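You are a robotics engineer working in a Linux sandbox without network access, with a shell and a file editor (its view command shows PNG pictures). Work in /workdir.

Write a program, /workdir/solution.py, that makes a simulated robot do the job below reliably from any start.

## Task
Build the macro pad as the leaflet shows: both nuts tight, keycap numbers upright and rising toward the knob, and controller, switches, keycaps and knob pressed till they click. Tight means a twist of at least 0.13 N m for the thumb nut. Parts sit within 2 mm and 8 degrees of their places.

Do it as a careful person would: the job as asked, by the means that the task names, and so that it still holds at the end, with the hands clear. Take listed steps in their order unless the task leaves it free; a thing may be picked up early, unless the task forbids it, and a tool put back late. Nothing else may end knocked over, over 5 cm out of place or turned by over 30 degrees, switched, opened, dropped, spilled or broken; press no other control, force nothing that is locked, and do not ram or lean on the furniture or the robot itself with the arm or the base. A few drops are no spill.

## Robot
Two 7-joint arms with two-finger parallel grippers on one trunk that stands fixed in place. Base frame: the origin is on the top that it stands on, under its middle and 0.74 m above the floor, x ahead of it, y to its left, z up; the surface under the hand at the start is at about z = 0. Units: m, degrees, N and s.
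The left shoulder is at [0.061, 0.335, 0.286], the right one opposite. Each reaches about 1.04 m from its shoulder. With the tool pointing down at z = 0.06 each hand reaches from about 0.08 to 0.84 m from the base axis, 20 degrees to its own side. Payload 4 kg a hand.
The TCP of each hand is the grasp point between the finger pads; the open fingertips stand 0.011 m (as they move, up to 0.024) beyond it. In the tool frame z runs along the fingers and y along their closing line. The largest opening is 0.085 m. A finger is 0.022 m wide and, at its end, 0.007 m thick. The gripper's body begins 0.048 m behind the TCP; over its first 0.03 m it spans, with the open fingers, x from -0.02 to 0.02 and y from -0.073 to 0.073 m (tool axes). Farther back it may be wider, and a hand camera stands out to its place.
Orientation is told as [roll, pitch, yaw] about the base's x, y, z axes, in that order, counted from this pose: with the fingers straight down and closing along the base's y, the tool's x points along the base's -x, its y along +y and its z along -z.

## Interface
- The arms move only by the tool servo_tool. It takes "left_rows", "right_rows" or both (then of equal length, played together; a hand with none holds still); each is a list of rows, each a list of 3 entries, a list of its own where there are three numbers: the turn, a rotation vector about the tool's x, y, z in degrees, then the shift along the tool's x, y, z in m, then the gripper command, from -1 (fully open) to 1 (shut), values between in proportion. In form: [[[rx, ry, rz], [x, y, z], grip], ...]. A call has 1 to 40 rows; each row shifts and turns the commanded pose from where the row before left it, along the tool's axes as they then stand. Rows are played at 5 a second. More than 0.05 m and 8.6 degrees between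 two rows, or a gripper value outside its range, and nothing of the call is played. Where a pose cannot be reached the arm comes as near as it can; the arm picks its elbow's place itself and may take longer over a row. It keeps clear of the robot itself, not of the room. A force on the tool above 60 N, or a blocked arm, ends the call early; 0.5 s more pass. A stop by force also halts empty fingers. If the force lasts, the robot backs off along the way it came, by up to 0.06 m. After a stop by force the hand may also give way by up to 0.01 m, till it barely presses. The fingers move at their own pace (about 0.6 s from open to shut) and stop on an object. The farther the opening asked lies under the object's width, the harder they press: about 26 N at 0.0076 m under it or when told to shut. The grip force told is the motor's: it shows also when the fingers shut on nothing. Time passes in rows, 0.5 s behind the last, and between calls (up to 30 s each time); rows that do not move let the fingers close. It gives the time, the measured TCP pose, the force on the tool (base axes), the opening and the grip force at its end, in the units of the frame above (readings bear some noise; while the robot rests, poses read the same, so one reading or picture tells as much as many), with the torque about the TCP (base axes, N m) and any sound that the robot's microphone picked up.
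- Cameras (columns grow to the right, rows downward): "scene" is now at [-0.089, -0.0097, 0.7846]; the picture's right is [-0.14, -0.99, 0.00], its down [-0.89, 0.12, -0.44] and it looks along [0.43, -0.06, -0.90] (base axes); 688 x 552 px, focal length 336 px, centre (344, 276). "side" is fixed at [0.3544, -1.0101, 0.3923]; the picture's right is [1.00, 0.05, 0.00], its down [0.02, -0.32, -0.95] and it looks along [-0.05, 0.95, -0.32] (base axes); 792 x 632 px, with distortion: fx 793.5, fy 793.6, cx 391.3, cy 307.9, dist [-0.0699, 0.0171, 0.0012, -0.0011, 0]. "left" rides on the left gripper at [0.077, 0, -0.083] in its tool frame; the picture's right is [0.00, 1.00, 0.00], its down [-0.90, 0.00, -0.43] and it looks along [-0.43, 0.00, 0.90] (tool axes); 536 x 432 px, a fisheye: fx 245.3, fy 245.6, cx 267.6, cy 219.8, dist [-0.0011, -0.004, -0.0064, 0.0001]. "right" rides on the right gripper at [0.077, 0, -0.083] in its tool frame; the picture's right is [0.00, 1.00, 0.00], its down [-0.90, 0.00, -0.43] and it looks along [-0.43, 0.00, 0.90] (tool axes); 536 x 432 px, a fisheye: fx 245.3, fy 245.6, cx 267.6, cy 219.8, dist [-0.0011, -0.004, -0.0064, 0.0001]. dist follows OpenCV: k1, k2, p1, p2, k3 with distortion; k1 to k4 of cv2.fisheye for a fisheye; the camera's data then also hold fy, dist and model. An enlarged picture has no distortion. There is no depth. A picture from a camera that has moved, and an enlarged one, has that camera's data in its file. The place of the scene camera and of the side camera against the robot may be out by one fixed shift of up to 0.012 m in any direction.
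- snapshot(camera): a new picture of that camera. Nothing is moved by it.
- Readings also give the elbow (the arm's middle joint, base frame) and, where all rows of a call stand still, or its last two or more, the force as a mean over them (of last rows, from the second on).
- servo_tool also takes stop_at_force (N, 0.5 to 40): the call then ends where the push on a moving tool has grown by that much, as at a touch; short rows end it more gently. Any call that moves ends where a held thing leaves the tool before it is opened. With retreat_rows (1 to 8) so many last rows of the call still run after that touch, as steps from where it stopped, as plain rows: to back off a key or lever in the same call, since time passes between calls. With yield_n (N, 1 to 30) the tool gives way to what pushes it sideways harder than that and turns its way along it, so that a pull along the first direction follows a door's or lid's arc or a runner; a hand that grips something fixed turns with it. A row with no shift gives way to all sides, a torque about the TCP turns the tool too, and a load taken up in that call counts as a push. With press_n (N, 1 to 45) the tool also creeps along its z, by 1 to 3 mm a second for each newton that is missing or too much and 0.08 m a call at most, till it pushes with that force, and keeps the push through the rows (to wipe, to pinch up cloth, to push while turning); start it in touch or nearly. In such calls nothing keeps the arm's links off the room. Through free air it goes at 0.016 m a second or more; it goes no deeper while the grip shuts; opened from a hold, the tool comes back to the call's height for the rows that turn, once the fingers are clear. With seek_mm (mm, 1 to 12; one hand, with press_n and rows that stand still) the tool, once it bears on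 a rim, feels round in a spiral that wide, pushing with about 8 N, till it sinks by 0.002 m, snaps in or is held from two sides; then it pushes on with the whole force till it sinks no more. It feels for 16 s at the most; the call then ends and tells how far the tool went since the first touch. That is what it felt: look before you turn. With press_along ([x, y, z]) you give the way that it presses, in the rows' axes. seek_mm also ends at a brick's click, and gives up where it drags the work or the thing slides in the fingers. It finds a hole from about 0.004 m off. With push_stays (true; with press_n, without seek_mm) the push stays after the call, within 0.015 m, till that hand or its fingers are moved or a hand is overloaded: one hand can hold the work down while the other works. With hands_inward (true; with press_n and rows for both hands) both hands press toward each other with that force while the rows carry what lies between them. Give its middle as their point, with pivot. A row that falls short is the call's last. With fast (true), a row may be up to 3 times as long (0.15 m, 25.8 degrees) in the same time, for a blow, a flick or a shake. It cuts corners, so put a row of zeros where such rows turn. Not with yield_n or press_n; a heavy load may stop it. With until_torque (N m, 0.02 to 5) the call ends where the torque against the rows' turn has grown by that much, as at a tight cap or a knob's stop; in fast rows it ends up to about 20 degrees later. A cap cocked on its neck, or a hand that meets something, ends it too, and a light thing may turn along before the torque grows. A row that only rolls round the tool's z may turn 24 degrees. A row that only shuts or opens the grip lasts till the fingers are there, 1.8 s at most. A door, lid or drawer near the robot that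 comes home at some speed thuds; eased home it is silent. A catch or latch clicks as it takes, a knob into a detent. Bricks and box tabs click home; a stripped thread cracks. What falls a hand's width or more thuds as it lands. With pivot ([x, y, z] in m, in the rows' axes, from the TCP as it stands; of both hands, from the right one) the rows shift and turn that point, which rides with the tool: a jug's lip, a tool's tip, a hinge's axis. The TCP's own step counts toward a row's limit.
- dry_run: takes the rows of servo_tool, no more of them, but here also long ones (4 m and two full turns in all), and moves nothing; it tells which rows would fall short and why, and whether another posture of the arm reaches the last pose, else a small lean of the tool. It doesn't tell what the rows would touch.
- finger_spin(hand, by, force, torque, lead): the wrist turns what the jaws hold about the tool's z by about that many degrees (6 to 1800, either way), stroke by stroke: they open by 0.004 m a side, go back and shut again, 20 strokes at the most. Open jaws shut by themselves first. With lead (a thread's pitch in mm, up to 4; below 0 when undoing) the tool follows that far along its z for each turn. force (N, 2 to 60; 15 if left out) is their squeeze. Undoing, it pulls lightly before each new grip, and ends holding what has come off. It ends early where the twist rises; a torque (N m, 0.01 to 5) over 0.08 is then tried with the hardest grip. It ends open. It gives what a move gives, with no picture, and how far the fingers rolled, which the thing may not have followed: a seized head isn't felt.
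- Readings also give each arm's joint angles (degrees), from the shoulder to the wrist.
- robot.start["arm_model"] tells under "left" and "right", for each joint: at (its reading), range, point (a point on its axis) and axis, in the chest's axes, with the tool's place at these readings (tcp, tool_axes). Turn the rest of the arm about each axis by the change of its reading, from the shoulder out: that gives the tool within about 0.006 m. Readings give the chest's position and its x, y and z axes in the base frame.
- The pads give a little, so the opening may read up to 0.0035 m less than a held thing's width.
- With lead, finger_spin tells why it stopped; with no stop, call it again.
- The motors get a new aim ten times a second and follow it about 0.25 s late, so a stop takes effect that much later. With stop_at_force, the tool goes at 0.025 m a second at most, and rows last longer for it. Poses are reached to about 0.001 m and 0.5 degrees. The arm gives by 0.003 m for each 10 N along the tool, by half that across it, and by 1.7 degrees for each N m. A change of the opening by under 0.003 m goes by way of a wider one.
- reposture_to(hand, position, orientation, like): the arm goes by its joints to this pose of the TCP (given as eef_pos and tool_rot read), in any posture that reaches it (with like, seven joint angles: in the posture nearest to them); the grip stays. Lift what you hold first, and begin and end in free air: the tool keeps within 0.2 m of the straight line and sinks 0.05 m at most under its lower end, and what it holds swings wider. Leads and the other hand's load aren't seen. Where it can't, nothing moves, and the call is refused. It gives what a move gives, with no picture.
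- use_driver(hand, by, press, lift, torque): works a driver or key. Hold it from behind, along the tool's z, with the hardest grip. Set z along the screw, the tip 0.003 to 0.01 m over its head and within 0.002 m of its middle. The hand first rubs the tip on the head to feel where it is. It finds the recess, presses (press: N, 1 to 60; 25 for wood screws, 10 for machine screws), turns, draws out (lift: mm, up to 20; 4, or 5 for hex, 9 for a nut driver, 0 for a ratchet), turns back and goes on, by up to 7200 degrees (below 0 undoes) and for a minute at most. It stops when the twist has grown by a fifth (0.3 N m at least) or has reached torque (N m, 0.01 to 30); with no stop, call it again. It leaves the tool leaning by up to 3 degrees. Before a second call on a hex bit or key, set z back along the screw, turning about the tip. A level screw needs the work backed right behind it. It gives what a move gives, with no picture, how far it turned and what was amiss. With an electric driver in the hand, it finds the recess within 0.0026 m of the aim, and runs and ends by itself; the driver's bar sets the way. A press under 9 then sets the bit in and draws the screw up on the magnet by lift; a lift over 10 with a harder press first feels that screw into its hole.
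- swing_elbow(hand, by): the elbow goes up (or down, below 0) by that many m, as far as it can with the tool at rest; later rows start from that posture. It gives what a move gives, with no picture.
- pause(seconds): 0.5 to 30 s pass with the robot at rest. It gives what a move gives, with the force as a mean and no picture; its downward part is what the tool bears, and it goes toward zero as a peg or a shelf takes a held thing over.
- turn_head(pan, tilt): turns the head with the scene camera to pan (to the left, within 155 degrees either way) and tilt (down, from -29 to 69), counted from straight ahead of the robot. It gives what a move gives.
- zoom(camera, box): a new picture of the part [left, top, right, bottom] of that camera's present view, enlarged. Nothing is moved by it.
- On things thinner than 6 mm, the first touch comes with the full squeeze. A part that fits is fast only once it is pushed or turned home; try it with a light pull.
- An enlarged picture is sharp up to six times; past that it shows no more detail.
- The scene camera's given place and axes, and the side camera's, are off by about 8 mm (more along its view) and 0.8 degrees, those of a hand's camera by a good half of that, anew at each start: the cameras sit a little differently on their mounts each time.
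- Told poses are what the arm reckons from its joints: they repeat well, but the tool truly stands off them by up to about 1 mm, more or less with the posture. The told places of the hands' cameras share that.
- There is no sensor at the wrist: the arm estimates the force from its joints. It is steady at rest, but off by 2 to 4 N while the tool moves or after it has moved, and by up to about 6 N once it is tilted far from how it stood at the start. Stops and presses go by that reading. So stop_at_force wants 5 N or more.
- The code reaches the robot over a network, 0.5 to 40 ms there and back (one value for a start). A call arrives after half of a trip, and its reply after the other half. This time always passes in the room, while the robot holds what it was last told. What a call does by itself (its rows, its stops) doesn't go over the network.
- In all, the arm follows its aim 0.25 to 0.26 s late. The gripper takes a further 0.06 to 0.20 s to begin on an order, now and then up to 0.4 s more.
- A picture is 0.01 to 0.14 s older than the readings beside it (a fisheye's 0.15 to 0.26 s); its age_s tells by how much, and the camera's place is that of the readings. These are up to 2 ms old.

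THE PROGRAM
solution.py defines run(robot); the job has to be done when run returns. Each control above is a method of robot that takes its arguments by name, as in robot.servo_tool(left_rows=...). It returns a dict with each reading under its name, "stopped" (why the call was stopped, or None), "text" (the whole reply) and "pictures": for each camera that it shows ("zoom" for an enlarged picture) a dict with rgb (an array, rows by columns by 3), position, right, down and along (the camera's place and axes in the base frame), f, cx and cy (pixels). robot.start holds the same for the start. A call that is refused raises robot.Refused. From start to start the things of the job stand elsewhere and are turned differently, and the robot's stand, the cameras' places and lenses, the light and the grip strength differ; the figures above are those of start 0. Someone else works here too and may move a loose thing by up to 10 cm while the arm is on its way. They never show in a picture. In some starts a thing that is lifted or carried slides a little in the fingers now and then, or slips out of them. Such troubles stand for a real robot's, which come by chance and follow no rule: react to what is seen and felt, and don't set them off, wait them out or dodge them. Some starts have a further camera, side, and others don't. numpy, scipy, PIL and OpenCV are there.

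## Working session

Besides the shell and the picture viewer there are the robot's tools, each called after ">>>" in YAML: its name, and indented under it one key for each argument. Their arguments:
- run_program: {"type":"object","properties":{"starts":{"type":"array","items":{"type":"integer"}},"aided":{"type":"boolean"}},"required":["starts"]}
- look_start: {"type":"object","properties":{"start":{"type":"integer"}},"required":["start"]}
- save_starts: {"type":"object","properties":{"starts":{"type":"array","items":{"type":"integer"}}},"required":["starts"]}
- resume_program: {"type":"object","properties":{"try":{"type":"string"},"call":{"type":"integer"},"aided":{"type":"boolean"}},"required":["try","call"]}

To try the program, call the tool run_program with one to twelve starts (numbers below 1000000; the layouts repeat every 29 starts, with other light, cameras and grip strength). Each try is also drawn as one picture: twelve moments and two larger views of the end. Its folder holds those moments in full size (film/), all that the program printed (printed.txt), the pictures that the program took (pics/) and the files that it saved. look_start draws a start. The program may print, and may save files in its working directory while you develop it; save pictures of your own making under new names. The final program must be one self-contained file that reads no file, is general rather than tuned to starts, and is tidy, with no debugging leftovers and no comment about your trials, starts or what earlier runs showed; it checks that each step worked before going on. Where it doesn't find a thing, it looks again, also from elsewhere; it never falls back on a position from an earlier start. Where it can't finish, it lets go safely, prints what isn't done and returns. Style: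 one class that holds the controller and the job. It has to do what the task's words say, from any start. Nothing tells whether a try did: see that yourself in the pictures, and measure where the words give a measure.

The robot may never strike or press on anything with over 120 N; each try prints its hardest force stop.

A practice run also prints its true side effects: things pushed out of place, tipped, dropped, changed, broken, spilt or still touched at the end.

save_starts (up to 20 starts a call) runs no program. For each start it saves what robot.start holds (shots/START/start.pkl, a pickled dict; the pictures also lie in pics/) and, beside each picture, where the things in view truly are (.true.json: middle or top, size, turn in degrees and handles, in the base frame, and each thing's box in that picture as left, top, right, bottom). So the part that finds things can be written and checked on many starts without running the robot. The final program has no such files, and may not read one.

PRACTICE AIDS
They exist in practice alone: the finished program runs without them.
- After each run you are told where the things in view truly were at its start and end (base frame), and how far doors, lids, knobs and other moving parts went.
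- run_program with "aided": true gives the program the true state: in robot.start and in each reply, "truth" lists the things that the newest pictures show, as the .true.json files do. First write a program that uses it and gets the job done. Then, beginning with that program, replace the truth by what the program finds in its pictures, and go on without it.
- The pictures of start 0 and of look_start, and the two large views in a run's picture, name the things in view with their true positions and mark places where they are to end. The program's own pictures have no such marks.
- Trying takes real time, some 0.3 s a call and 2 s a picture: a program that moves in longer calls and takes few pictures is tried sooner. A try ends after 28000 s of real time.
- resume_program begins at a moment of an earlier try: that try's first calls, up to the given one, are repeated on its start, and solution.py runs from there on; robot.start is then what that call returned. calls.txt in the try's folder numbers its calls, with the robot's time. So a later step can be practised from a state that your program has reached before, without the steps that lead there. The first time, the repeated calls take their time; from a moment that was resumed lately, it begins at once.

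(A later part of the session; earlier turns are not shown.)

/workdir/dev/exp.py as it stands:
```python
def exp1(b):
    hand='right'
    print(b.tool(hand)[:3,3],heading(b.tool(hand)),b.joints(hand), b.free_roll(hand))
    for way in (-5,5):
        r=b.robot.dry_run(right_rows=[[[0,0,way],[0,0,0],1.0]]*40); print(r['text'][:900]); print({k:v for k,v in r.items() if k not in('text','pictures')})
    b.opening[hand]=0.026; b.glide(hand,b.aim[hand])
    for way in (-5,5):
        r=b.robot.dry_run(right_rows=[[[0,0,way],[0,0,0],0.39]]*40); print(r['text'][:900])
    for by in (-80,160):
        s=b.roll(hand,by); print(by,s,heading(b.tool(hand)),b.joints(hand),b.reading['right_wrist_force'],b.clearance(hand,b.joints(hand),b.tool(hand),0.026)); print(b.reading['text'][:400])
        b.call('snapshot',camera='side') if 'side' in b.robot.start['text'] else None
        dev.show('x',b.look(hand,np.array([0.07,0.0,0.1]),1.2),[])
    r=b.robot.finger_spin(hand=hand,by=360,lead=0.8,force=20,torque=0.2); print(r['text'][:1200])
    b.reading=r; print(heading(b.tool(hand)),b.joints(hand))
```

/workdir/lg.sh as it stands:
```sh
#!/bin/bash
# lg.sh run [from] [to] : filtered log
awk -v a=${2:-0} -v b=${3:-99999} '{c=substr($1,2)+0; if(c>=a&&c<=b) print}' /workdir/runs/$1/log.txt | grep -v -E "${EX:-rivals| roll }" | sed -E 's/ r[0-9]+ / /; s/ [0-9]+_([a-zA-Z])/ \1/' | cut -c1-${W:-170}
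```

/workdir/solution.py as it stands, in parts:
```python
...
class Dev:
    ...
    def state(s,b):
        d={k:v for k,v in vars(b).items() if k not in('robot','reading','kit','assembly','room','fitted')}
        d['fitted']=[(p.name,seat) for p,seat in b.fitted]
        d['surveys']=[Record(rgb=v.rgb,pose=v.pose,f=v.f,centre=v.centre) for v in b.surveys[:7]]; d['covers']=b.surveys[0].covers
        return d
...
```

>>> run_program:
  starts: [33,40,42,46,47,39,29,32,34,35,45,48]

```text
start 33: the program crashed; ended at 23 s after 21 calls; force stops 0; side effects: none; picture: runs/032_start33/film.png
truly, at the start (base frame, m): macro pad base middle [0.311, 0.078, 0.017], turned -84.0 degrees; circuit board middle [0.423, 0.23, 0.023], turned -95.0 degrees; switch plate middle [0.403, -0.015, 0.014], turned -90.0 degrees; thumb nut middle [0.431, -0.327, 0.006], turned -47.0 degrees; thumb nut middle [0.357, -0.214, 0.006], turned -105.0 degrees; blue controller middle [0.13, 0.469, 0.006], turned -57.0 degrees; key switch middle [0.293, 0.514, 0.008], turned 117.0 degrees; key switch middle [0.325, 0.476, 0.008], turned 28.0 degrees; key switch middle [0.325, 0.246, 0.008], turned 78.0 degrees; key switch middle [0.182, 0.062, 0.008], turned -13.0 degrees; key switch middle [0.157, 0.235, 0.008], turned -52.0 degrees; key switch middle [0.223, 0.35, 0.008], turned -40.0 degrees; red keycap middle [0.196, -0.064, 0.006], turned -104.0 degrees; orange keycap middle [0.411, -0.168, 0.006], turned 138.0 degrees; yellow keycap middle [0.222, -0.156, 0.006], turned -68.0 degrees; green keycap middle [0.24, 0.191, 0.006], turned -109.0 degrees
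truly, at the end (base frame, m): macro pad base middle [0.311, 0.078, 0.017], turned -84.0 degrees; circuit board middle [0.423, 0.23, 0.023], turned -95.0 degrees; switch plate middle [0.403, -0.015, 0.014], turned -90.0 degrees; thumb nut middle [0.431, -0.327, 0.006], turned -47.0 degrees; thumb nut middle [0.357, -0.214, 0.006], turned -105.0 degrees; blue controller middle [0.13, 0.469, 0.006], turned -57.0 degrees; key switch middle [0.293, 0.514, 0.008], turned 117.0 degrees; key switch middle [0.325, 0.476, 0.008], turned 28.0 degrees; key switch middle [0.325, 0.246, 0.008], turned 78.0 degrees; key switch middle [0.182, 0.062, 0.008], turned -13.0 degrees; key switch middle [0.157, 0.235, 0.008], turned -52.0 degrees; key switch middle [0.223, 0.35, 0.008], turned -40.0 degrees; red keycap middle [0.196, -0.064, 0.006], turned -104.0 degrees; orange keycap middle [0.411, -0.168, 0.006], turned 138.0 degrees; yellow keycap middle [0.222, -0.156, 0.006], turned -68.0 degrees; green keycap middle [0.24, 0.191, 0.006], turned -109.0 degrees
Traceback (most recent call last):
  File "solution.py", line 1933, in run
    builder.run()
    ~~~~~~~~~~~^^
  File "solution.py", line 1841, in run
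    work()
    ~~~~^^
  File "solution.py", line 1824, in build
    dev.checkpoint(self, part)  #dev
    ~~~~~~~~~~~~~~^^^^^^^^^^^^
  File "solution.py", line 1900, in checkpoint
    if s.cfg.get('save',True): pickle.dump(s.state(b),open(f'state_{s.calls}.pkl','wb'))
                               ~~~~~~~~~~~^^^^^^^^^^^^^^^^^^^^^^^^^^^^^^^^^^^^^^^^^^^^^^
AttributeError: Can't get local object 'Dev.restore.<locals>.install'

start 40: the program crashed; ended at 32 s after 20 calls; force stops 0; side effects: none; picture: runs/032_start40/film.png
truly, at the start (base frame, m): macro pad base middle [0.29, -0.007, 0.017], turned -89.0 degrees; circuit board middle [0.417, 0.175, 0.023], turned -93.0 degrees; switch plate middle [0.422, -0.163, 0.014], turned -91.0 degrees; thumb nut middle [0.148, -0.049, 0.006], turned 69.0 degrees; thumb nut middle [0.356, -0.322, 0.006], turned 21.0 degrees; blue controller middle [0.194, 0.406, 0.006], turned -128.0 degrees; key switch middle [0.37, 0.017, 0.008], turned -81.0 degrees; key switch middle [0.579, 0.34, 0.008], turned -56.0 degrees; key switch middle [0.222, 0.027, 0.008], turned 74.0 degrees; key switch middle [0.361, 0.391, 0.008], turned -175.0 degrees; key switch middle [0.064, 0.064, 0.008], turned 3.0 degrees; key switch middle [0.122, 0.226, 0.008], turned -170.0 degrees; red keycap middle [0.208, -0.216, 0.006], turned -53.0 degrees; orange keycap middle [0.263, -0.325, 0.006], turned 135.0 degrees; yellow keycap middle [0.222, -0.29, 0.006], turned -66.0 degrees; green keycap middle [0.535, -0.371, 0.006], turned 49.0 degrees
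truly, at the end (base frame, m): macro pad base middle [0.29, -0.007, 0.017], turned -89.0 degrees; circuit board middle [0.417, 0.175, 0.023], turned -93.0 degrees; switch plate middle [0.422, -0.163, 0.014], turned -91.0 degrees; thumb nut middle [0.148, -0.049, 0.006], turned 69.0 degrees; thumb nut middle [0.356, -0.322, 0.006], turned 21.0 degrees; blue controller middle [0.194, 0.406, 0.006], turned -128.0 degrees; key switch middle [0.37, 0.017, 0.008], turned -81.0 degrees; key switch middle [0.579, 0.34, 0.008], turned -56.0 degrees; key switch middle [0.222, 0.027, 0.008], turned 74.0 degrees; key switch middle [0.361, 0.391, 0.008], turned -175.0 degrees; key switch middle [0.064, 0.064, 0.008], turned 3.0 degrees; key switch middle [0.122, 0.226, 0.008], turned -170.0 degrees; red keycap middle [0.208, -0.216, 0.006], turned -53.0 degrees; orange keycap middle [0.263, -0.325, 0.006], turned 135.0 degrees; yellow keycap middle [0.222, -0.29, 0.006], turned -66.0 degrees; green keycap middle [0.535, -0.371, 0.006], turned 49.0 degrees
Traceback (most recent call last):
  File "solution.py", line 1933, in run
    builder.run()
    ~~~~~~~~~~~^^
  File "solution.py", line 1841, in run
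    work()
    ~~~~^^
  File "solution.py", line 1824, in build
    dev.checkpoint(self, part)  #dev
    ~~~~~~~~~~~~~~^^^^^^^^^^^^
  File "solution.py", line 1900, in checkpoint
    if s.cfg.get('save',True): pickle.dump(s.state(b),open(f'state_{s.calls}.pkl','wb'))
                               ~~~~~~~~~~~^^^^^^^^^^^^^^^^^^^^^^^^^^^^^^^^^^^^^^^^^^^^^^
AttributeError: Can't get local object 'Dev.restore.<locals>.install'

start 42: the program crashed; ended at 24 s after 20 calls; force stops 0; side effects: none; picture: runs/032_start42/film.png
truly, at the start (base frame, m): macro pad base middle [0.246, 0.064, 0.017], turned 88.0 degrees; circuit board middle [0.421, 0.305, 0.021], turned 93.0 degrees; switch plate middle [0.388, 0.01, 0.014], turned -92.0 degrees; thumb nut middle [0.48, -0.173, 0.006], turned -11.0 degrees; thumb nut middle [0.329, -0.305, 0.006], turned -60.0 degrees; blue controller middle [0.355, 0.535, 0.006], turned -78.0 degrees; key switch middle [0.183, 0.177, 0.008], turned 119.0 degrees; key switch middle [0.484, 0.342, 0.008], turned 95.0 degrees; key switch middle [0.197, 0.274, 0.008], turned 48.0 degrees; key switch middle [0.323, 0.176, 0.008], turned -117.0 degrees; key switch middle [0.186, 0.394, 0.008], turned 56.0 degrees; key switch middle [0.518, 0.419, 0.008], turned 89.0 degrees; red keycap middle [0.425, -0.15, 0.006], turned -106.0 degrees; orange keycap middle [0.162, 0.028, 0.006], turned 54.0 degrees; yellow keycap middle [0.266, -0.216, 0.006], turned -90.0 degrees; green keycap middle [0.288, -0.308, 0.006], turned 47.0 degrees
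truly, at the end (base frame, m): macro pad base middle [0.246, 0.064, 0.017], turned 88.0 degrees; circuit board middle [0.421, 0.305, 0.021], turned 93.0 degrees; switch plate middle [0.388, 0.01, 0.014], turned -92.0 degrees; thumb nut middle [0.48, -0.173, 0.006], turned -11.0 degrees; thumb nut middle [0.329, -0.305, 0.006], turned -60.0 degrees; blue controller middle [0.355, 0.535, 0.006], turned -78.0 degrees; key switch middle [0.183, 0.177, 0.008], turned 119.0 degrees; key switch middle [0.484, 0.342, 0.008], turned 95.0 degrees; key switch middle [0.197, 0.274, 0.008], turned 48.0 degrees; key switch middle [0.323, 0.176, 0.008], turned -117.0 degrees; key switch middle [0.186, 0.394, 0.008], turned 56.0 degrees; key switch middle [0.518, 0.419, 0.008], turned 89.0 degrees; red keycap middle [0.425, -0.15, 0.006], turned -106.0 degrees; orange keycap middle [0.162, 0.028, 0.006], turned 54.0 degrees; yellow keycap middle [0.266, -0.216, 0.006], turned -90.0 degrees; green keycap middle [0.288, -0.308, 0.006], turned 47.0 degrees
Traceback (most recent call last):
  File "solution.py", line 1933, in run
    builder.run()
    ~~~~~~~~~~~^^
  File "solution.py", line 1841, in run
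    work()
    ~~~~^^
  File "solution.py", line 1824, in build
    dev.checkpoint(self, part)  #dev
    ~~~~~~~~~~~~~~^^^^^^^^^^^^
  File "solution.py", line 1900, in checkpoint
    if s.cfg.get('save',True): pickle.dump(s.state(b),open(f'state_{s.calls}.pkl','wb'))
                               ~~~~~~~~~~~^^^^^^^^^^^^^^^^^^^^^^^^^^^^^^^^^^^^^^^^^^^^^^
AttributeError: Can't get local object 'Dev.restore.<locals>.install'

start 46: the program crashed; ended at 23 s after 20 calls; force stops 0; side effects: none; picture: runs/032_start46/film.png
truly, at the start (base frame, m): macro pad base middle [0.253, 0.078, 0.017], turned -93.0 degrees; circuit board middle [0.353, 0.215, 0.023], turned -90.0 degrees; switch plate middle [0.358, -0.08, 0.014], turned -78.0 degrees; thumb nut middle [0.334, -0.256, 0.006], turned -46.0 degrees; thumb nut middle [0.408, -0.247, 0.006], turned -46.0 degrees; blue controller middle [0.185, 0.435, 0.006], turned 63.0 degrees; key switch middle [0.077, 0.264, 0.008], turned -102.0 degrees; key switch middle [0.188, 0.222, 0.008], turned -133.0 degrees; key switch middle [0.424, 0.187, 0.008], turned 59.0 degrees; key switch middle [0.133, 0.104, 0.008], turned 28.0 degrees; key switch middle [0.167, 0.338, 0.008], turned 61.0 degrees; key switch middle [0.482, 0.281, 0.008], turned 104.0 degrees; red keycap middle [0.23, -0.109, 0.006], turned -88.0 degrees; orange keycap middle [0.202, -0.241, 0.006], turned -153.0 degrees; yellow keycap middle [0.331, -0.198, 0.006], turned -109.0 degrees; green keycap middle [0.175, -0.058, 0.006], turned 75.0 degrees
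truly, at the end (base frame, m): macro pad base middle [0.253, 0.078, 0.017], turned -93.0 degrees; circuit board middle [0.353, 0.215, 0.023], turned -90.0 degrees; switch plate middle [0.358, -0.08, 0.014], turned -78.0 degrees; thumb nut middle [0.334, -0.256, 0.006], turned -46.0 degrees; thumb nut middle [0.408, -0.247, 0.006], turned -46.0 degrees; blue controller middle [0.185, 0.435, 0.006], turned 63.0 degrees; key switch middle [0.077, 0.264, 0.008], turned -102.0 degrees; key switch middle [0.188, 0.222, 0.008], turned -133.0 degrees; key switch middle [0.424, 0.187, 0.008], turned 59.0 degrees; key switch middle [0.133, 0.104, 0.008], turned 28.0 degrees; key switch middle [0.167, 0.338, 0.008], turned 61.0 degrees; key switch middle [0.482, 0.281, 0.008], turned 104.0 degrees; red keycap middle [0.23, -0.109, 0.006], turned -88.0 degrees; orange keycap middle [0.202, -0.241, 0.006], turned -153.0 degrees; yellow keycap middle [0.331, -0.198, 0.006], turned -109.0 degrees; green keycap middle [0.175, -0.058, 0.006], turned 75.0 degrees
Traceback (most recent call last):
  File "solution.py", line 1933, in run
    builder.run()
    ~~~~~~~~~~~^^
  File "solution.py", line 1841, in run
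    work()
    ~~~~^^
  File "solution.py", line 1824, in build
    dev.checkpoint(self, part)  #dev
    ~~~~~~~~~~~~~~^^^^^^^^^^^^
  File "solution.py", line 1900, in checkpoint
    if s.cfg.get('save',True): pickle.dump(s.state(b),open(f'state_{s.calls}.pkl','wb'))
                               ~~~~~~~~~~~^^^^^^^^^^^^^^^^^^^^^^^^^^^^^^^^^^^^^^^^^^^^^^
AttributeError: Can't get local object 'Dev.restore.<locals>.install'

start 47: the program crashed; ended at 25 s after 21 calls; force stops 0; side effects: none; picture: runs/032_start47/film.png
truly, at the start (base frame, m): macro pad base middle [0.146, 0.086, 0.017], turned 70.0 degrees; circuit board middle [0.384, 0.177, 0.023], turned -95.0 degrees; switch plate middle [0.327, -0.067, 0.014], turned -69.0 degrees; thumb nut middle [0.419, -0.23, 0.006], turned 89.0 degrees; thumb nut middle [0.629, -0.235, 0.006], turned -179.0 degrees; blue controller middle [0.344, 0.447, 0.006], turned 101.0 degrees; key switch middle [0.35, 0.328, 0.008], turned 53.0 degrees; key switch middle [0.134, 0.262, 0.008], turned -57.0 degrees; key switch middle [0.455, 0.172, 0.008], turned -110.0 degrees; key switch middle [0.481, 0.299, 0.008], turned -74.0 degrees; key switch middle [0.406, 0.409, 0.008], turned 64.0 degrees; key switch middle [0.214, 0.388, 0.008], turned 103.0 degrees; red keycap middle [0.434, -0.112, 0.006], turned -55.0 degrees; orange keycap middle [0.224, -0.102, 0.006], turned -59.0 degrees; yellow keycap middle [0.217, -0.318, 0.006], turned -59.0 degrees; green keycap middle [0.208, -0.225, 0.006], turned -172.0 degrees
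truly, at the end (base frame, m): macro pad base middle [0.146, 0.086, 0.017], turned 70.0 degrees; circuit board middle [0.384, 0.177, 0.023], turned -95.0 degrees; switch plate middle [0.327, -0.067, 0.014], turned -69.0 degrees; thumb nut middle [0.419, -0.23, 0.006], turned 89.0 degrees; thumb nut middle [0.629, -0.235, 0.006], turned -179.0 degrees; blue controller middle [0.344, 0.447, 0.006], turned 101.0 degrees; key switch middle [0.35, 0.328, 0.008], turned 53.0 degrees; key switch middle [0.134, 0.262, 0.008], turned -57.0 degrees; key switch middle [0.455, 0.172, 0.008], turned -110.0 degrees; key switch middle [0.481, 0.299, 0.008], turned -74.0 degrees; key switch middle [0.406, 0.409, 0.008], turned 64.0 degrees; key switch middle [0.214, 0.388, 0.008], turned 103.0 degrees; red keycap middle [0.434, -0.112, 0.006], turned -55.0 degrees; orange keycap middle [0.224, -0.102, 0.006], turned -59.0 degrees; yellow keycap middle [0.217, -0.318, 0.006], turned -59.0 degrees; green keycap middle [0.208, -0.225, 0.006], turned -172.0 degrees
Traceback (most recent call last):
  File "solution.py", line 1933, in run
    builder.run()
    ~~~~~~~~~~~^^
  File "solution.py", line 1841, in run
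    work()
    ~~~~^^
  File "solution.py", line 1824, in build
    dev.checkpoint(self, part)  #dev
    ~~~~~~~~~~~~~~^^^^^^^^^^^^
  File "solution.py", line 1900, in checkpoint
    if s.cfg.get('save',True): pickle.dump(s.state(b),open(f'state_{s.calls}.pkl','wb'))
                               ~~~~~~~~~~~^^^^^^^^^^^^^^^^^^^^^^^^^^^^^^^^^^^^^^^^^^^^^^
AttributeError: Can't get local object 'Dev.restore.<locals>.install'

start 39: the program crashed; ended at 33 s after 20 calls; force stops 0; side effects: none; picture: runs/032_start39/film.png
truly, at the start (base frame, m): macro pad base middle [0.178, -0.138, 0.017], turned -27.0 degrees; circuit board middle [0.403, -0.035, 0.023], turned -90.0 degrees; switch plate middle [0.411, -0.327, 0.014], turned -93.0 degrees; thumb nut middle [0.234, -0.347, 0.006], turned 94.0 degrees; thumb nut middle [0.268, -0.396, 0.006], turned -168.0 degrees; blue controller middle [0.533, 0.149, 0.006], turned -151.0 degrees; key switch middle [0.46, -0.091, 0.008], turned -175.0 degrees; key switch middle [0.15, 0.038, 0.008], turned -132.0 degrees; key switch middle [0.211, 0.143, 0.008], turned 169.0 degrees; key switch middle [0.127, -0.01, 0.008], turned -180.0 degrees; key switch middle [0.492, 0.054, 0.008], turned -75.0 degrees; key switch middle [0.272, -0.277, 0.008], turned -42.0 degrees; red keycap middle [0.207, -0.476, 0.006], turned -117.0 degrees; orange keycap middle [0.421, -0.207, 0.006], turned -159.0 degrees; yellow keycap middle [0.253, -0.507, 0.006], turned -114.0 degrees; green keycap middle [0.416, -0.46, 0.006], turned 4.0 degrees
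truly, at the end (base frame, m): macro pad base middle [0.178, -0.138, 0.017], turned -27.0 degrees; circuit board middle [0.403, -0.035, 0.023], turned -90.0 degrees; switch plate middle [0.411, -0.327, 0.014], turned -93.0 degrees; thumb nut middle [0.234, -0.347, 0.006], turned 94.0 degrees; thumb nut middle [0.268, -0.396, 0.006], turned -168.0 degrees; blue controller middle [0.533, 0.149, 0.006], turned -151.0 degrees; key switch middle [0.46, -0.091, 0.008], turned -175.0 degrees; key switch middle [0.15, 0.038, 0.008], turned -132.0 degrees; key switch middle [0.211, 0.143, 0.008], turned 169.0 degrees; key switch middle [0.127, -0.01, 0.008], turned -180.0 degrees; key switch middle [0.492, 0.054, 0.008], turned -75.0 degrees; key switch middle [0.272, -0.277, 0.008], turned -42.0 degrees; red keycap middle [0.207, -0.476, 0.006], turned -117.0 degrees; orange keycap middle [0.421, -0.207, 0.006], turned -159.0 degrees; yellow keycap middle [0.253, -0.507, 0.006], turned -114.0 degrees; green keycap middle [0.416, -0.46, 0.006], turned 4.0 degrees
Traceback (most recent call last):
  File "solution.py", line 1933, in run
    builder.run()
    ~~~~~~~~~~~^^
  File "solution.py", line 1841, in run
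    work()
    ~~~~^^
  File "solution.py", line 1824, in build
    dev.checkpoint(self, part)  #dev
    ~~~~~~~~~~~~~~^^^^^^^^^^^^
  File "solution.py", line 1900, in checkpoint
    if s.cfg.get('save',True): pickle.dump(s.state(b),open(f'state_{s.calls}.pkl','wb'))
                               ~~~~~~~~~~~^^^^^^^^^^^^^^^^^^^^^^^^^^^^^^^^^^^^^^^^^^^^^^
AttributeError: Can't get local object 'Dev.restore.<locals>.install'

start 29: the program crashed; ended at 25 s after 20 calls; force stops 0; side effects: none; picture: runs/032_start29/film.png
truly, at the start (base frame, m): macro pad base middle [0.133, -0.042, 0.017], turned -107.0 degrees; circuit board middle [0.299, -0.033, 0.018], turned 73.0 degrees; switch plate middle [0.359, -0.217, 0.014], turned -86.0 degrees; thumb nut middle [0.386, -0.333, 0.006], turned 161.0 degrees; thumb nut middle [0.488, -0.302, 0.006], turned -116.0 degrees; blue controller middle [0.43, 0.23, 0.006], turned 130.0 degrees; key switch middle [0.247, 0.158, 0.008], turned 179.0 degrees; key switch middle [0.056, 0.197, 0.008], turned -34.0 degrees; key switch middle [0.548, 0.287, 0.008], turned 10.0 degrees; key switch middle [0.229, 0.236, 0.02], turned 126.0 degrees; key switch middle [0.179, 0.16, 0.008], turned -19.0 degrees; key switch middle [0.219, 0.118, 0.008], turned 138.0 degrees; red keycap middle [0.287, -0.187, 0.006], turned -81.0 degrees; orange keycap middle [0.211, -0.36, 0.006], turned -110.0 degrees; yellow keycap middle [0.227, -0.217, 0.006], turned -123.0 degrees; green keycap middle [0.355, -0.106, 0.006], turned 79.0 degrees
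truly, at the end (base frame, m): macro pad base middle [0.133, -0.042, 0.017], turned -107.0 degrees; circuit board middle [0.299, -0.033, 0.018], turned 73.0 degrees; switch plate middle [0.359, -0.217, 0.014], turned -86.0 degrees; thumb nut middle [0.386, -0.333, 0.006], turned 161.0 degrees; thumb nut middle [0.488, -0.302, 0.006], turned -116.0 degrees; blue controller middle [0.43, 0.23, 0.006], turned 130.0 degrees; key switch middle [0.247, 0.158, 0.008], turned 179.0 degrees; key switch middle [0.056, 0.197, 0.008], turned -34.0 degrees; key switch middle [0.548, 0.287, 0.008], turned 10.0 degrees; key switch middle [0.229, 0.236, 0.02], turned 126.0 degrees; key switch middle [0.179, 0.16, 0.008], turned -19.0 degrees; key switch middle [0.219, 0.118, 0.008], turned 138.0 degrees; red keycap middle [0.287, -0.187, 0.006], turned -81.0 degrees; orange keycap middle [0.211, -0.36, 0.006], turned -110.0 degrees; yellow keycap middle [0.227, -0.217, 0.006], turned -123.0 degrees; green keycap middle [0.355, -0.106, 0.006], turned 79.0 degrees
Traceback (most recent call last):
  File "solution.py", line 1933, in run
    builder.run()
    ~~~~~~~~~~~^^
  File "solution.py", line 1841, in run
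    work()
    ~~~~^^
  File "solution.py", line 1824, in build
    dev.checkpoint(self, part)  #dev
    ~~~~~~~~~~~~~~^^^^^^^^^^^^
  File "solution.py", line 1900, in checkpoint
    if s.cfg.get('save',True): pickle.dump(s.state(b),open(f'state_{s.calls}.pkl','wb'))
                               ~~~~~~~~~~~^^^^^^^^^^^^^^^^^^^^^^^^^^^^^^^^^^^^^^^^^^^^^^
AttributeError: Can't get local object 'Dev.restore.<locals>.install'

start 32: the program crashed; ended at 31 s after 20 calls; force stops 0; side effects: none; picture: runs/032_start32/film.png
truly, at the start (base frame, m): macro pad base middle [0.247, -0.039, 0.017], turned -87.0 degrees; circuit board middle [0.358, 0.11, 0.023], turned -75.0 degrees; switch plate middle [0.375, -0.168, 0.014], turned -94.0 degrees; thumb nut middle [0.206, -0.484, 0.006], turned 141.0 degrees; thumb nut middle [0.163, -0.345, 0.006], turned -38.0 degrees; blue controller middle [0.082, 0.076, 0.006], turned -63.0 degrees; key switch middle [0.178, -0.06, 0.008], turned 117.0 degrees; key switch middle [0.124, 0.258, 0.008], turned -22.0 degrees; key switch middle [0.216, 0.303, 0.008], turned 102.0 degrees; key switch middle [0.437, 0.255, 0.008], turned 80.0 degrees; key switch middle [0.498, 0.288, 0.008], turned -175.0 degrees; key switch middle [0.069, 0.157, 0.008], turned -90.0 degrees; red keycap middle [0.342, -0.291, 0.006], turned -92.0 degrees; orange keycap middle [0.153, -0.301, 0.006], turned 31.0 degrees; yellow keycap middle [0.232, -0.37, 0.006], turned -112.0 degrees; green keycap middle [0.315, -0.085, 0.006], turned 169.0 degrees
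truly, at the end (base frame, m): macro pad base middle [0.247, -0.039, 0.017], turned -87.0 degrees; circuit board middle [0.358, 0.11, 0.023], turned -75.0 degrees; switch plate middle [0.375, -0.168, 0.014], turned -94.0 degrees; thumb nut middle [0.206, -0.484, 0.006], turned 141.0 degrees; thumb nut middle [0.163, -0.345, 0.006], turned -38.0 degrees; blue controller middle [0.082, 0.076, 0.006], turned -63.0 degrees; key switch middle [0.178, -0.06, 0.008], turned 117.0 degrees; key switch middle [0.124, 0.258, 0.008], turned -22.0 degrees; key switch middle [0.216, 0.303, 0.008], turned 102.0 degrees; key switch middle [0.437, 0.255, 0.008], turned 80.0 degrees; key switch middle [0.498, 0.288, 0.008], turned -175.0 degrees; key switch middle [0.069, 0.157, 0.008], turned -90.0 degrees; red keycap middle [0.342, -0.291, 0.006], turned -92.0 degrees; orange keycap middle [0.153, -0.301, 0.006], turned 31.0 degrees; yellow keycap middle [0.232, -0.37, 0.006], turned -112.0 degrees; green keycap middle [0.315, -0.085, 0.006], turned 169.0 degrees
Traceback (most recent call last):
  File "solution.py", line 1933, in run
    builder.run()
    ~~~~~~~~~~~^^
  File "solution.py", line 1841, in run
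    work()
    ~~~~^^
  File "solution.py", line 1824, in build
    dev.checkpoint(self, part)  #dev
    ~~~~~~~~~~~~~~^^^^^^^^^^^^
  File "solution.py", line 1900, in checkpoint
    if s.cfg.get('save',True): pickle.dump(s.state(b),open(f'state_{s.calls}.pkl','wb'))
                               ~~~~~~~~~~~^^^^^^^^^^^^^^^^^^^^^^^^^^^^^^^^^^^^^^^^^^^^^^
AttributeError: Can't get local object 'Dev.restore.<locals>.install'

start 34: the program crashed; ended at 31 s after 20 calls; force stops 0; side effects: none; picture: runs/032_start34/film.png
truly, at the start (base frame, m): macro pad base middle [0.296, -0.065, 0.017], turned -92.0 degrees; circuit board middle [0.462, 0.265, 0.013], turned 0.0 degrees; switch plate middle [0.404, -0.138, 0.014], turned -77.0 degrees; thumb nut middle [0.193, -0.375, 0.006], turned 20.0 degrees; thumb nut middle [0.204, -0.271, 0.006], turned 117.0 degrees; blue controller middle [0.523, 0.35, 0.006], turned 48.0 degrees; key switch middle [0.123, 0.069, 0.008], turned -47.0 degrees; key switch middle [0.089, 0.115, 0.008], turned -133.0 degrees; key switch middle [0.226, 0.014, 0.008], turned 162.0 degrees; key switch middle [0.406, -0.023, 0.008], turned 170.0 degrees; key switch middle [0.473, 0.31, 0.008], turned 47.0 degrees; key switch middle [0.133, -0.057, 0.008], turned 50.0 degrees; red keycap middle [0.445, -0.277, 0.006], turned -72.0 degrees; orange keycap middle [0.363, -0.265, 0.006], turned 162.0 degrees; yellow keycap middle [0.45, -0.356, 0.006], turned -121.0 degrees; green keycap middle [0.395, -0.415, 0.006], turned -179.0 degrees
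truly, at the end (base frame, m): macro pad base middle [0.296, -0.065, 0.017], turned -92.0 degrees; circuit board middle [0.462, 0.265, 0.013], turned 0.0 degrees; switch plate middle [0.404, -0.138, 0.014], turned -77.0 degrees; thumb nut middle [0.193, -0.375, 0.006], turned 20.0 degrees; thumb nut middle [0.204, -0.271, 0.006], turned 117.0 degrees; blue controller middle [0.523, 0.35, 0.006], turned 48.0 degrees; key switch middle [0.123, 0.069, 0.008], turned -47.0 degrees; key switch middle [0.089, 0.115, 0.008], turned -133.0 degrees; key switch middle [0.226, 0.014, 0.008], turned 162.0 degrees; key switch middle [0.406, -0.023, 0.008], turned 170.0 degrees; key switch middle [0.473, 0.31, 0.008], turned 47.0 degrees; key switch middle [0.133, -0.057, 0.008], turned 50.0 degrees; red keycap middle [0.445, -0.277, 0.006], turned -72.0 degrees; orange keycap middle [0.363, -0.265, 0.006], turned 162.0 degrees; yellow keycap middle [0.45, -0.356, 0.006], turned -121.0 degrees; green keycap middle [0.395, -0.415, 0.006], turned -179.0 degrees
Traceback (most recent call last):
  File "solution.py", line 1933, in run
    builder.run()
    ~~~~~~~~~~~^^
  File "solution.py", line 1841, in run
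    work()
    ~~~~^^
  File "solution.py", line 1824, in build
    dev.checkpoint(self, part)  #dev
    ~~~~~~~~~~~~~~^^^^^^^^^^^^
  File "solution.py", line 1900, in checkpoint
    if s.cfg.get('save',True): pickle.dump(s.state(b),open(f'state_{s.calls}.pkl','wb'))
                               ~~~~~~~~~~~^^^^^^^^^^^^^^^^^^^^^^^^^^^^^^^^^^^^^^^^^^^^^^
AttributeError: Can't get local object 'Dev.restore.<locals>.install'

start 35: the program crashed; ended at 23 s after 20 calls; force stops 0; side effects: none; picture: runs/032_start35/film.png
truly, at the start (base frame, m): macro pad base middle [0.281, 0.083, 0.017], turned -91.0 degrees; circuit board middle [0.434, 0.241, 0.023], turned -77.0 degrees; switch plate middle [0.444, -0.025, 0.014], turned -112.0 degrees; thumb nut middle [0.374, -0.257, 0.006], turned 56.0 degrees; thumb nut middle [0.489, -0.22, 0.006], turned 46.0 degrees; blue controller middle [0.172, 0.264, 0.006], turned -119.0 degrees; key switch middle [0.546, 0.395, 0.008], turned -14.0 degrees; key switch middle [0.332, 0.374, 0.02], turned -121.0 degrees; key switch middle [0.319, 0.283, 0.008], turned 37.0 degrees; key switch middle [0.222, 0.164, 0.008], turned -144.0 degrees; key switch middle [0.222, 0.3, 0.008], turned -30.0 degrees; key switch middle [0.341, 0.511, 0.008], turned 168.0 degrees; red keycap middle [0.283, -0.188, 0.006], turned -86.0 degrees; orange keycap middle [0.237, -0.18, 0.006], turned 51.0 degrees; yellow keycap middle [0.35, -0.203, 0.006], turned -105.0 degrees; green keycap middle [0.513, -0.274, 0.006], turned -32.0 degrees
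truly, at the end (base frame, m): macro pad base middle [0.281, 0.083, 0.017], turned -91.0 degrees; circuit board middle [0.434, 0.241, 0.023], turned -77.0 degrees; switch plate middle [0.444, -0.025, 0.014], turned -112.0 degrees; thumb nut middle [0.374, -0.257, 0.006], turned 56.0 degrees; thumb nut middle [0.489, -0.22, 0.006], turned 46.0 degrees; blue controller middle [0.172, 0.264, 0.006], turned -119.0 degrees; key switch middle [0.546, 0.395, 0.008], turned -14.0 degrees; key switch middle [0.332, 0.374, 0.02], turned -121.0 degrees; key switch middle [0.319, 0.283, 0.008], turned 37.0 degrees; key switch middle [0.222, 0.164, 0.008], turned -144.0 degrees; key switch middle [0.222, 0.3, 0.008], turned -30.0 degrees; key switch middle [0.341, 0.511, 0.008], turned 168.0 degrees; red keycap middle [0.283, -0.188, 0.006], turned -86.0 degrees; orange keycap middle [0.237, -0.18, 0.006], turned 51.0 degrees; yellow keycap middle [0.35, -0.203, 0.006], turned -105.0 degrees; green keycap middle [0.513, -0.274, 0.006], turned -32.0 degrees
Traceback (most recent call last):
  File "solution.py", line 1933, in run
    builder.run()
    ~~~~~~~~~~~^^
  File "solution.py", line 1841, in run
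    work()
    ~~~~^^
  File "solution.py", line 1824, in build
    dev.checkpoint(self, part)  #dev
    ~~~~~~~~~~~~~~^^^^^^^^^^^^
  File "solution.py", line 1900, in checkpoint
    if s.cfg.get('save',True): pickle.dump(s.state(b),open(f'state_{s.calls}.pkl','wb'))
                               ~~~~~~~~~~~^^^^^^^^^^^^^^^^^^^^^^^^^^^^^^^^^^^^^^^^^^^^^^
AttributeError: Can't get local object 'Dev.restore.<locals>.install'

start 45: the program crashed; ended at 67 s after 49 calls; force stops 6, the hardest at 60 N; side effects: none; picture: runs/032_start45/film.png
truly, at the start (base frame, m): macro pad base middle [0.202, 0.21, 0.017], turned 171.0 degrees; circuit board middle [0.381, 0.343, 0.023], turned -92.0 degrees; switch plate middle [0.411, 0.036, 0.014], turned -103.0 degrees; thumb nut middle [0.438, -0.21, 0.006], turned 88.0 degrees; thumb nut middle [0.144, 0.095, 0.006], turned -19.0 degrees; blue controller middle [0.483, 0.387, 0.006], turned -169.0 degrees; key switch middle [0.2, 0.395, 0.008], turned 8.0 degrees; key switch middle [0.491, 0.314, 0.008], turned -179.0 degrees; key switch middle [0.259, 0.116, 0.008], turned -69.0 degrees; key switch middle [0.322, 0.514, 0.008], turned -135.0 degrees; key switch middle [0.142, 0.369, 0.008], turned -138.0 degrees; key switch middle [0.22, 0.286, 0.008], turned 6.0 degrees; red keycap middle [0.418, -0.131, 0.006], turned -105.0 degrees; orange keycap middle [0.293, -0.237, 0.006], turned -110.0 degrees; yellow keycap middle [0.21, -0.221, 0.006], turned -64.0 degrees; green keycap middle [0.251, -0.025, 0.006], turned -114.0 degrees
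truly, at the end (base frame, m): macro pad base middle [0.202, 0.21, 0.017], turned 171.0 degrees; circuit board middle [0.381, 0.343, 0.023], turned -92.0 degrees; switch plate middle [0.411, 0.036, 0.014], turned -103.0 degrees; thumb nut middle [0.438, -0.21, 0.006], turned 88.0 degrees; thumb nut middle [0.144, 0.095, 0.006], turned -19.0 degrees; blue controller middle [0.483, 0.387, 0.006], turned -169.0 degrees; key switch middle [0.2, 0.395, 0.008], turned 8.0 degrees; key switch middle [0.491, 0.314, 0.008], turned -179.0 degrees; key switch middle [0.259, 0.116, 0.008], turned -69.0 degrees; key switch middle [0.322, 0.514, 0.008], turned -135.0 degrees; key switch middle [0.142, 0.369, 0.008], turned -138.0 degrees; key switch middle [0.22, 0.286, 0.008], turned 6.0 degrees; red keycap middle [0.418, -0.131, 0.006], turned -105.0 degrees; orange keycap middle [0.293, -0.237, 0.006], turned -110.0 degrees; yellow keycap middle [0.21, -0.221, 0.006], turned -64.0 degrees; green keycap middle [0.251, -0.025, 0.006], turned -114.0 degrees
Traceback (most recent call last):
  File "solution.py", line 1933, in run
    builder.run()
    ~~~~~~~~~~~^^
  File "solution.py", line 1841, in run
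    work()
    ~~~~^^
  File "solution.py", line 1824, in build
    dev.checkpoint(self, part)  #dev
    ~~~~~~~~~~~~~~^^^^^^^^^^^^
  File "solution.py", line 1900, in checkpoint
    if s.cfg.get('save',True): pickle.dump(s.state(b),open(f'state_{s.calls}.pkl','wb'))
                               ~~~~~~~~~~~^^^^^^^^^^^^^^^^^^^^^^^^^^^^^^^^^^^^^^^^^^^^^^
AttributeError: Can't get local object 'Dev.restore.<locals>.install'

start 48: the program crashed; ended at 24 s after 20 calls; force stops 0; side effects: none; picture: runs/032_start48/film.png
truly, at the start (base frame, m): macro pad base middle [0.309, 0.012, 0.017], turned -86.0 degrees; circuit board middle [0.396, 0.161, 0.023], turned -88.0 degrees; switch plate middle [0.431, -0.087, 0.014], turned -87.0 degrees; thumb nut middle [0.211, -0.09, 0.006], turned 62.0 degrees; thumb nut middle [0.493, -0.244, 0.006], turned -168.0 degrees; blue controller middle [0.145, 0.378, 0.006], turned -17.0 degrees; key switch middle [0.507, 0.462, 0.008], turned -69.0 degrees; key switch middle [0.191, 0.071, 0.008], turned -77.0 degrees; key switch middle [0.491, 0.302, 0.008], turned -104.0 degrees; key switch middle [0.319, 0.29, 0.007], turned -53.0 degrees; key switch middle [0.243, 0.103, 0.008], turned -112.0 degrees; key switch middle [0.464, 0.125, 0.008], turned 103.0 degrees; red keycap middle [0.36, -0.276, 0.006], turned -120.0 degrees; orange keycap middle [0.139, -0.023, 0.006], turned 73.0 degrees; yellow keycap middle [0.417, -0.21, 0.006], turned -61.0 degrees; green keycap middle [0.432, -0.382, 0.006], turned -155.0 degrees
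truly, at the end (base frame, m): macro pad base middle [0.309, 0.012, 0.017], turned -86.0 degrees; circuit board middle [0.396, 0.161, 0.023], turned -88.0 degrees; switch plate middle [0.431, -0.087, 0.014], turned -87.0 degrees; thumb nut middle [0.211, -0.09, 0.006], turned 62.0 degrees; thumb nut middle [0.493, -0.244, 0.006], turned -168.0 degrees; blue controller middle [0.145, 0.378, 0.006], turned -17.0 degrees; key switch middle [0.507, 0.462, 0.008], turned -69.0 degrees; key switch middle [0.191, 0.071, 0.008], turned -77.0 degrees; key switch middle [0.491, 0.302, 0.008], turned -104.0 degrees; key switch middle [0.319, 0.29, 0.007], turned -53.0 degrees; key switch middle [0.243, 0.103, 0.008], turned -112.0 degrees; key switch middle [0.464, 0.125, 0.008], turned 103.0 degrees; red keycap middle [0.36, -0.276, 0.006], turned -120.0 degrees; orange keycap middle [0.139, -0.023, 0.006], turned 73.0 degrees; yellow keycap middle [0.417, -0.21, 0.006], turned -61.0 degrees; green keycap middle [0.432, -0.382, 0.006], turned -155.0 degrees
Traceback (most recent call last):
  File "solution.py", line 1933, in run
    builder.run()
    ~~~~~~~~~~~^^
  File "solution.py", line 1841, in run
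    work()
    ~~~~^^
  File "solution.py", line 1824, in build
    dev.checkpoint(self, part)  #dev
    ~~~~~~~~~~~~~~^^^^^^^^^^^^
  File "solution.py", line 1900, in checkpoint
    if s.cfg.get('save',True): pickle.dump(s.state(b),open(f'state_{s.calls}.pkl','wb'))
                               ~~~~~~~~~~~^^^^^^^^^^^^^^^^^^^^^^^^^^^^^^^^^^^^^^^^^^^^^^
AttributeError: Can't get local object 'Dev.restore.<locals>.install'
```

```bash
cd /workdir && sed -i "s/if k not in('robot','reading',/if k not in('install','build','robot','reading',/" dev/hooks.py && W=260 ./lg.sh 032_start45; head -20 runs/032_start45/calls.txt | tr '\n' ';'
```

```text
c4 t15 pads_left 0.840 [2.13 3.56 3.20]
c8 t22 pads_right 0.878 [1.78 -1.45 -4.05]
c33 t43 STOP reposture_to stopped (left hand): the force on the tool passed its limit at 60 N (the readings are from after the stop); th (([-0.09 0.51 0.25] [-125.10 -6.30 5.30 123.30 0.70 62.70 130.20]) ([0.40 -0.33 0.66] [0.40 -5.10 0.50 50.20 0.10 104.90 90
c34 t44 STOP reposture_to stopped (left hand): the force on the tool passed its limit at 60 N (the readings are from after the stop); th (([0.02 0.68 0.26] [-95.90 9.60 1.10 105.30 -0.10 64.80 117.70]) ([0.40 -0.33 0.66] [0.40 -5.10 0.50 50.20 0.10 104.80 90.1
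c35 t45 STOP reposture_to stopped (left hand): the force on the tool passed its limit at 60 N (the readings are from after the stop); th (([0.03 0.69 0.26] [-95.60 9 0.80 106.40 -1.40 63.10 118.60]) ([0.40 -0.33 0.66] [0.40 -5.10 0.50 50.20 0.20 104.80 90.10])
c35 t45 no path [-95 8 0 107 -2 62 119] [-83 18 0 96 0 66 113]
c36 t46 STOP reposture_to stopped (left hand): the force on the tool passed its limit at 60 N (the readings are from after the stop); th (([0.04 0.69 0.26] [-94.70 8.40 0.30 107.30 -2.30 61.90 118.60]) ([0.40 -0.33 0.66] [0.40 -5.10 0.50 50.20 0.20 104.80 90.1
c37 t48 STOP reposture_to stopped (left hand): the force on the tool passed its limit at 60 N (the readings are from after the stop); th (([0.06 0.69 0.26] [-95.40 8.30 -1.70 107.80 -4.10 60.20 130.80]) ([0.40 -0.33 0.66] [0.40 -5.10 0.50 50.10 0.20 104.90 90.
c38 t49 STOP reposture_to stopped (left hand): the force on the tool passed its limit at 60 N (the readings are from after the stop); th (([0.06 0.70 0.26] [-94.90 9 -2.70 106.90 -3.50 60.80 135.40]) ([0.40 -0.33 0.66] [0.40 -5.10 0.50 50.20 0.20 104.90 90.10]
c38 t49 no path [-94 10 -2 106 -4 61 140] [-82 19 0 95 0 67 142]
c42 t55 STOP reposture_to stopped (left hand): the arm was blocked (hand on something outside); the commanded pose is now the measured o (([0.11 0.69 0.26] [-79.70 9.90 0.60 105.40 2.20 64.20 80.60]) ([0.40 -0.33 0.66] [0.40 -5.10 0.50 50.20 0.10 104.80 90.10]
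c49 t67 base 0.884 0.707 0.772 [202.7 208.8 1.1] yaw 170.9 tilt 0.8
c49 t67 scene error [-6.43 20.61]
c49 t67 ===== 0 board
1 12.4 s reposture_to;2 13.7 s servo_tool;3 14.7 s pause;4 14.7 s zoom;5 19.7 s reposture_to;6 21.0 s servo_tool;7 22.0 s pause;8 22.0 s zoom;9 24.8 s turn_head;10 25.8 s pause;11 25.8 s snapshot;12 26.0 s zoom;13 26.1 s zoom;14 26.1 s zoom;15 26.1 s zoom;16 26.2 s zoom;17 26.2 s zoom;18 28.0 s turn_head;19 29.1 s pause;20 29.1 s snapshot;
```

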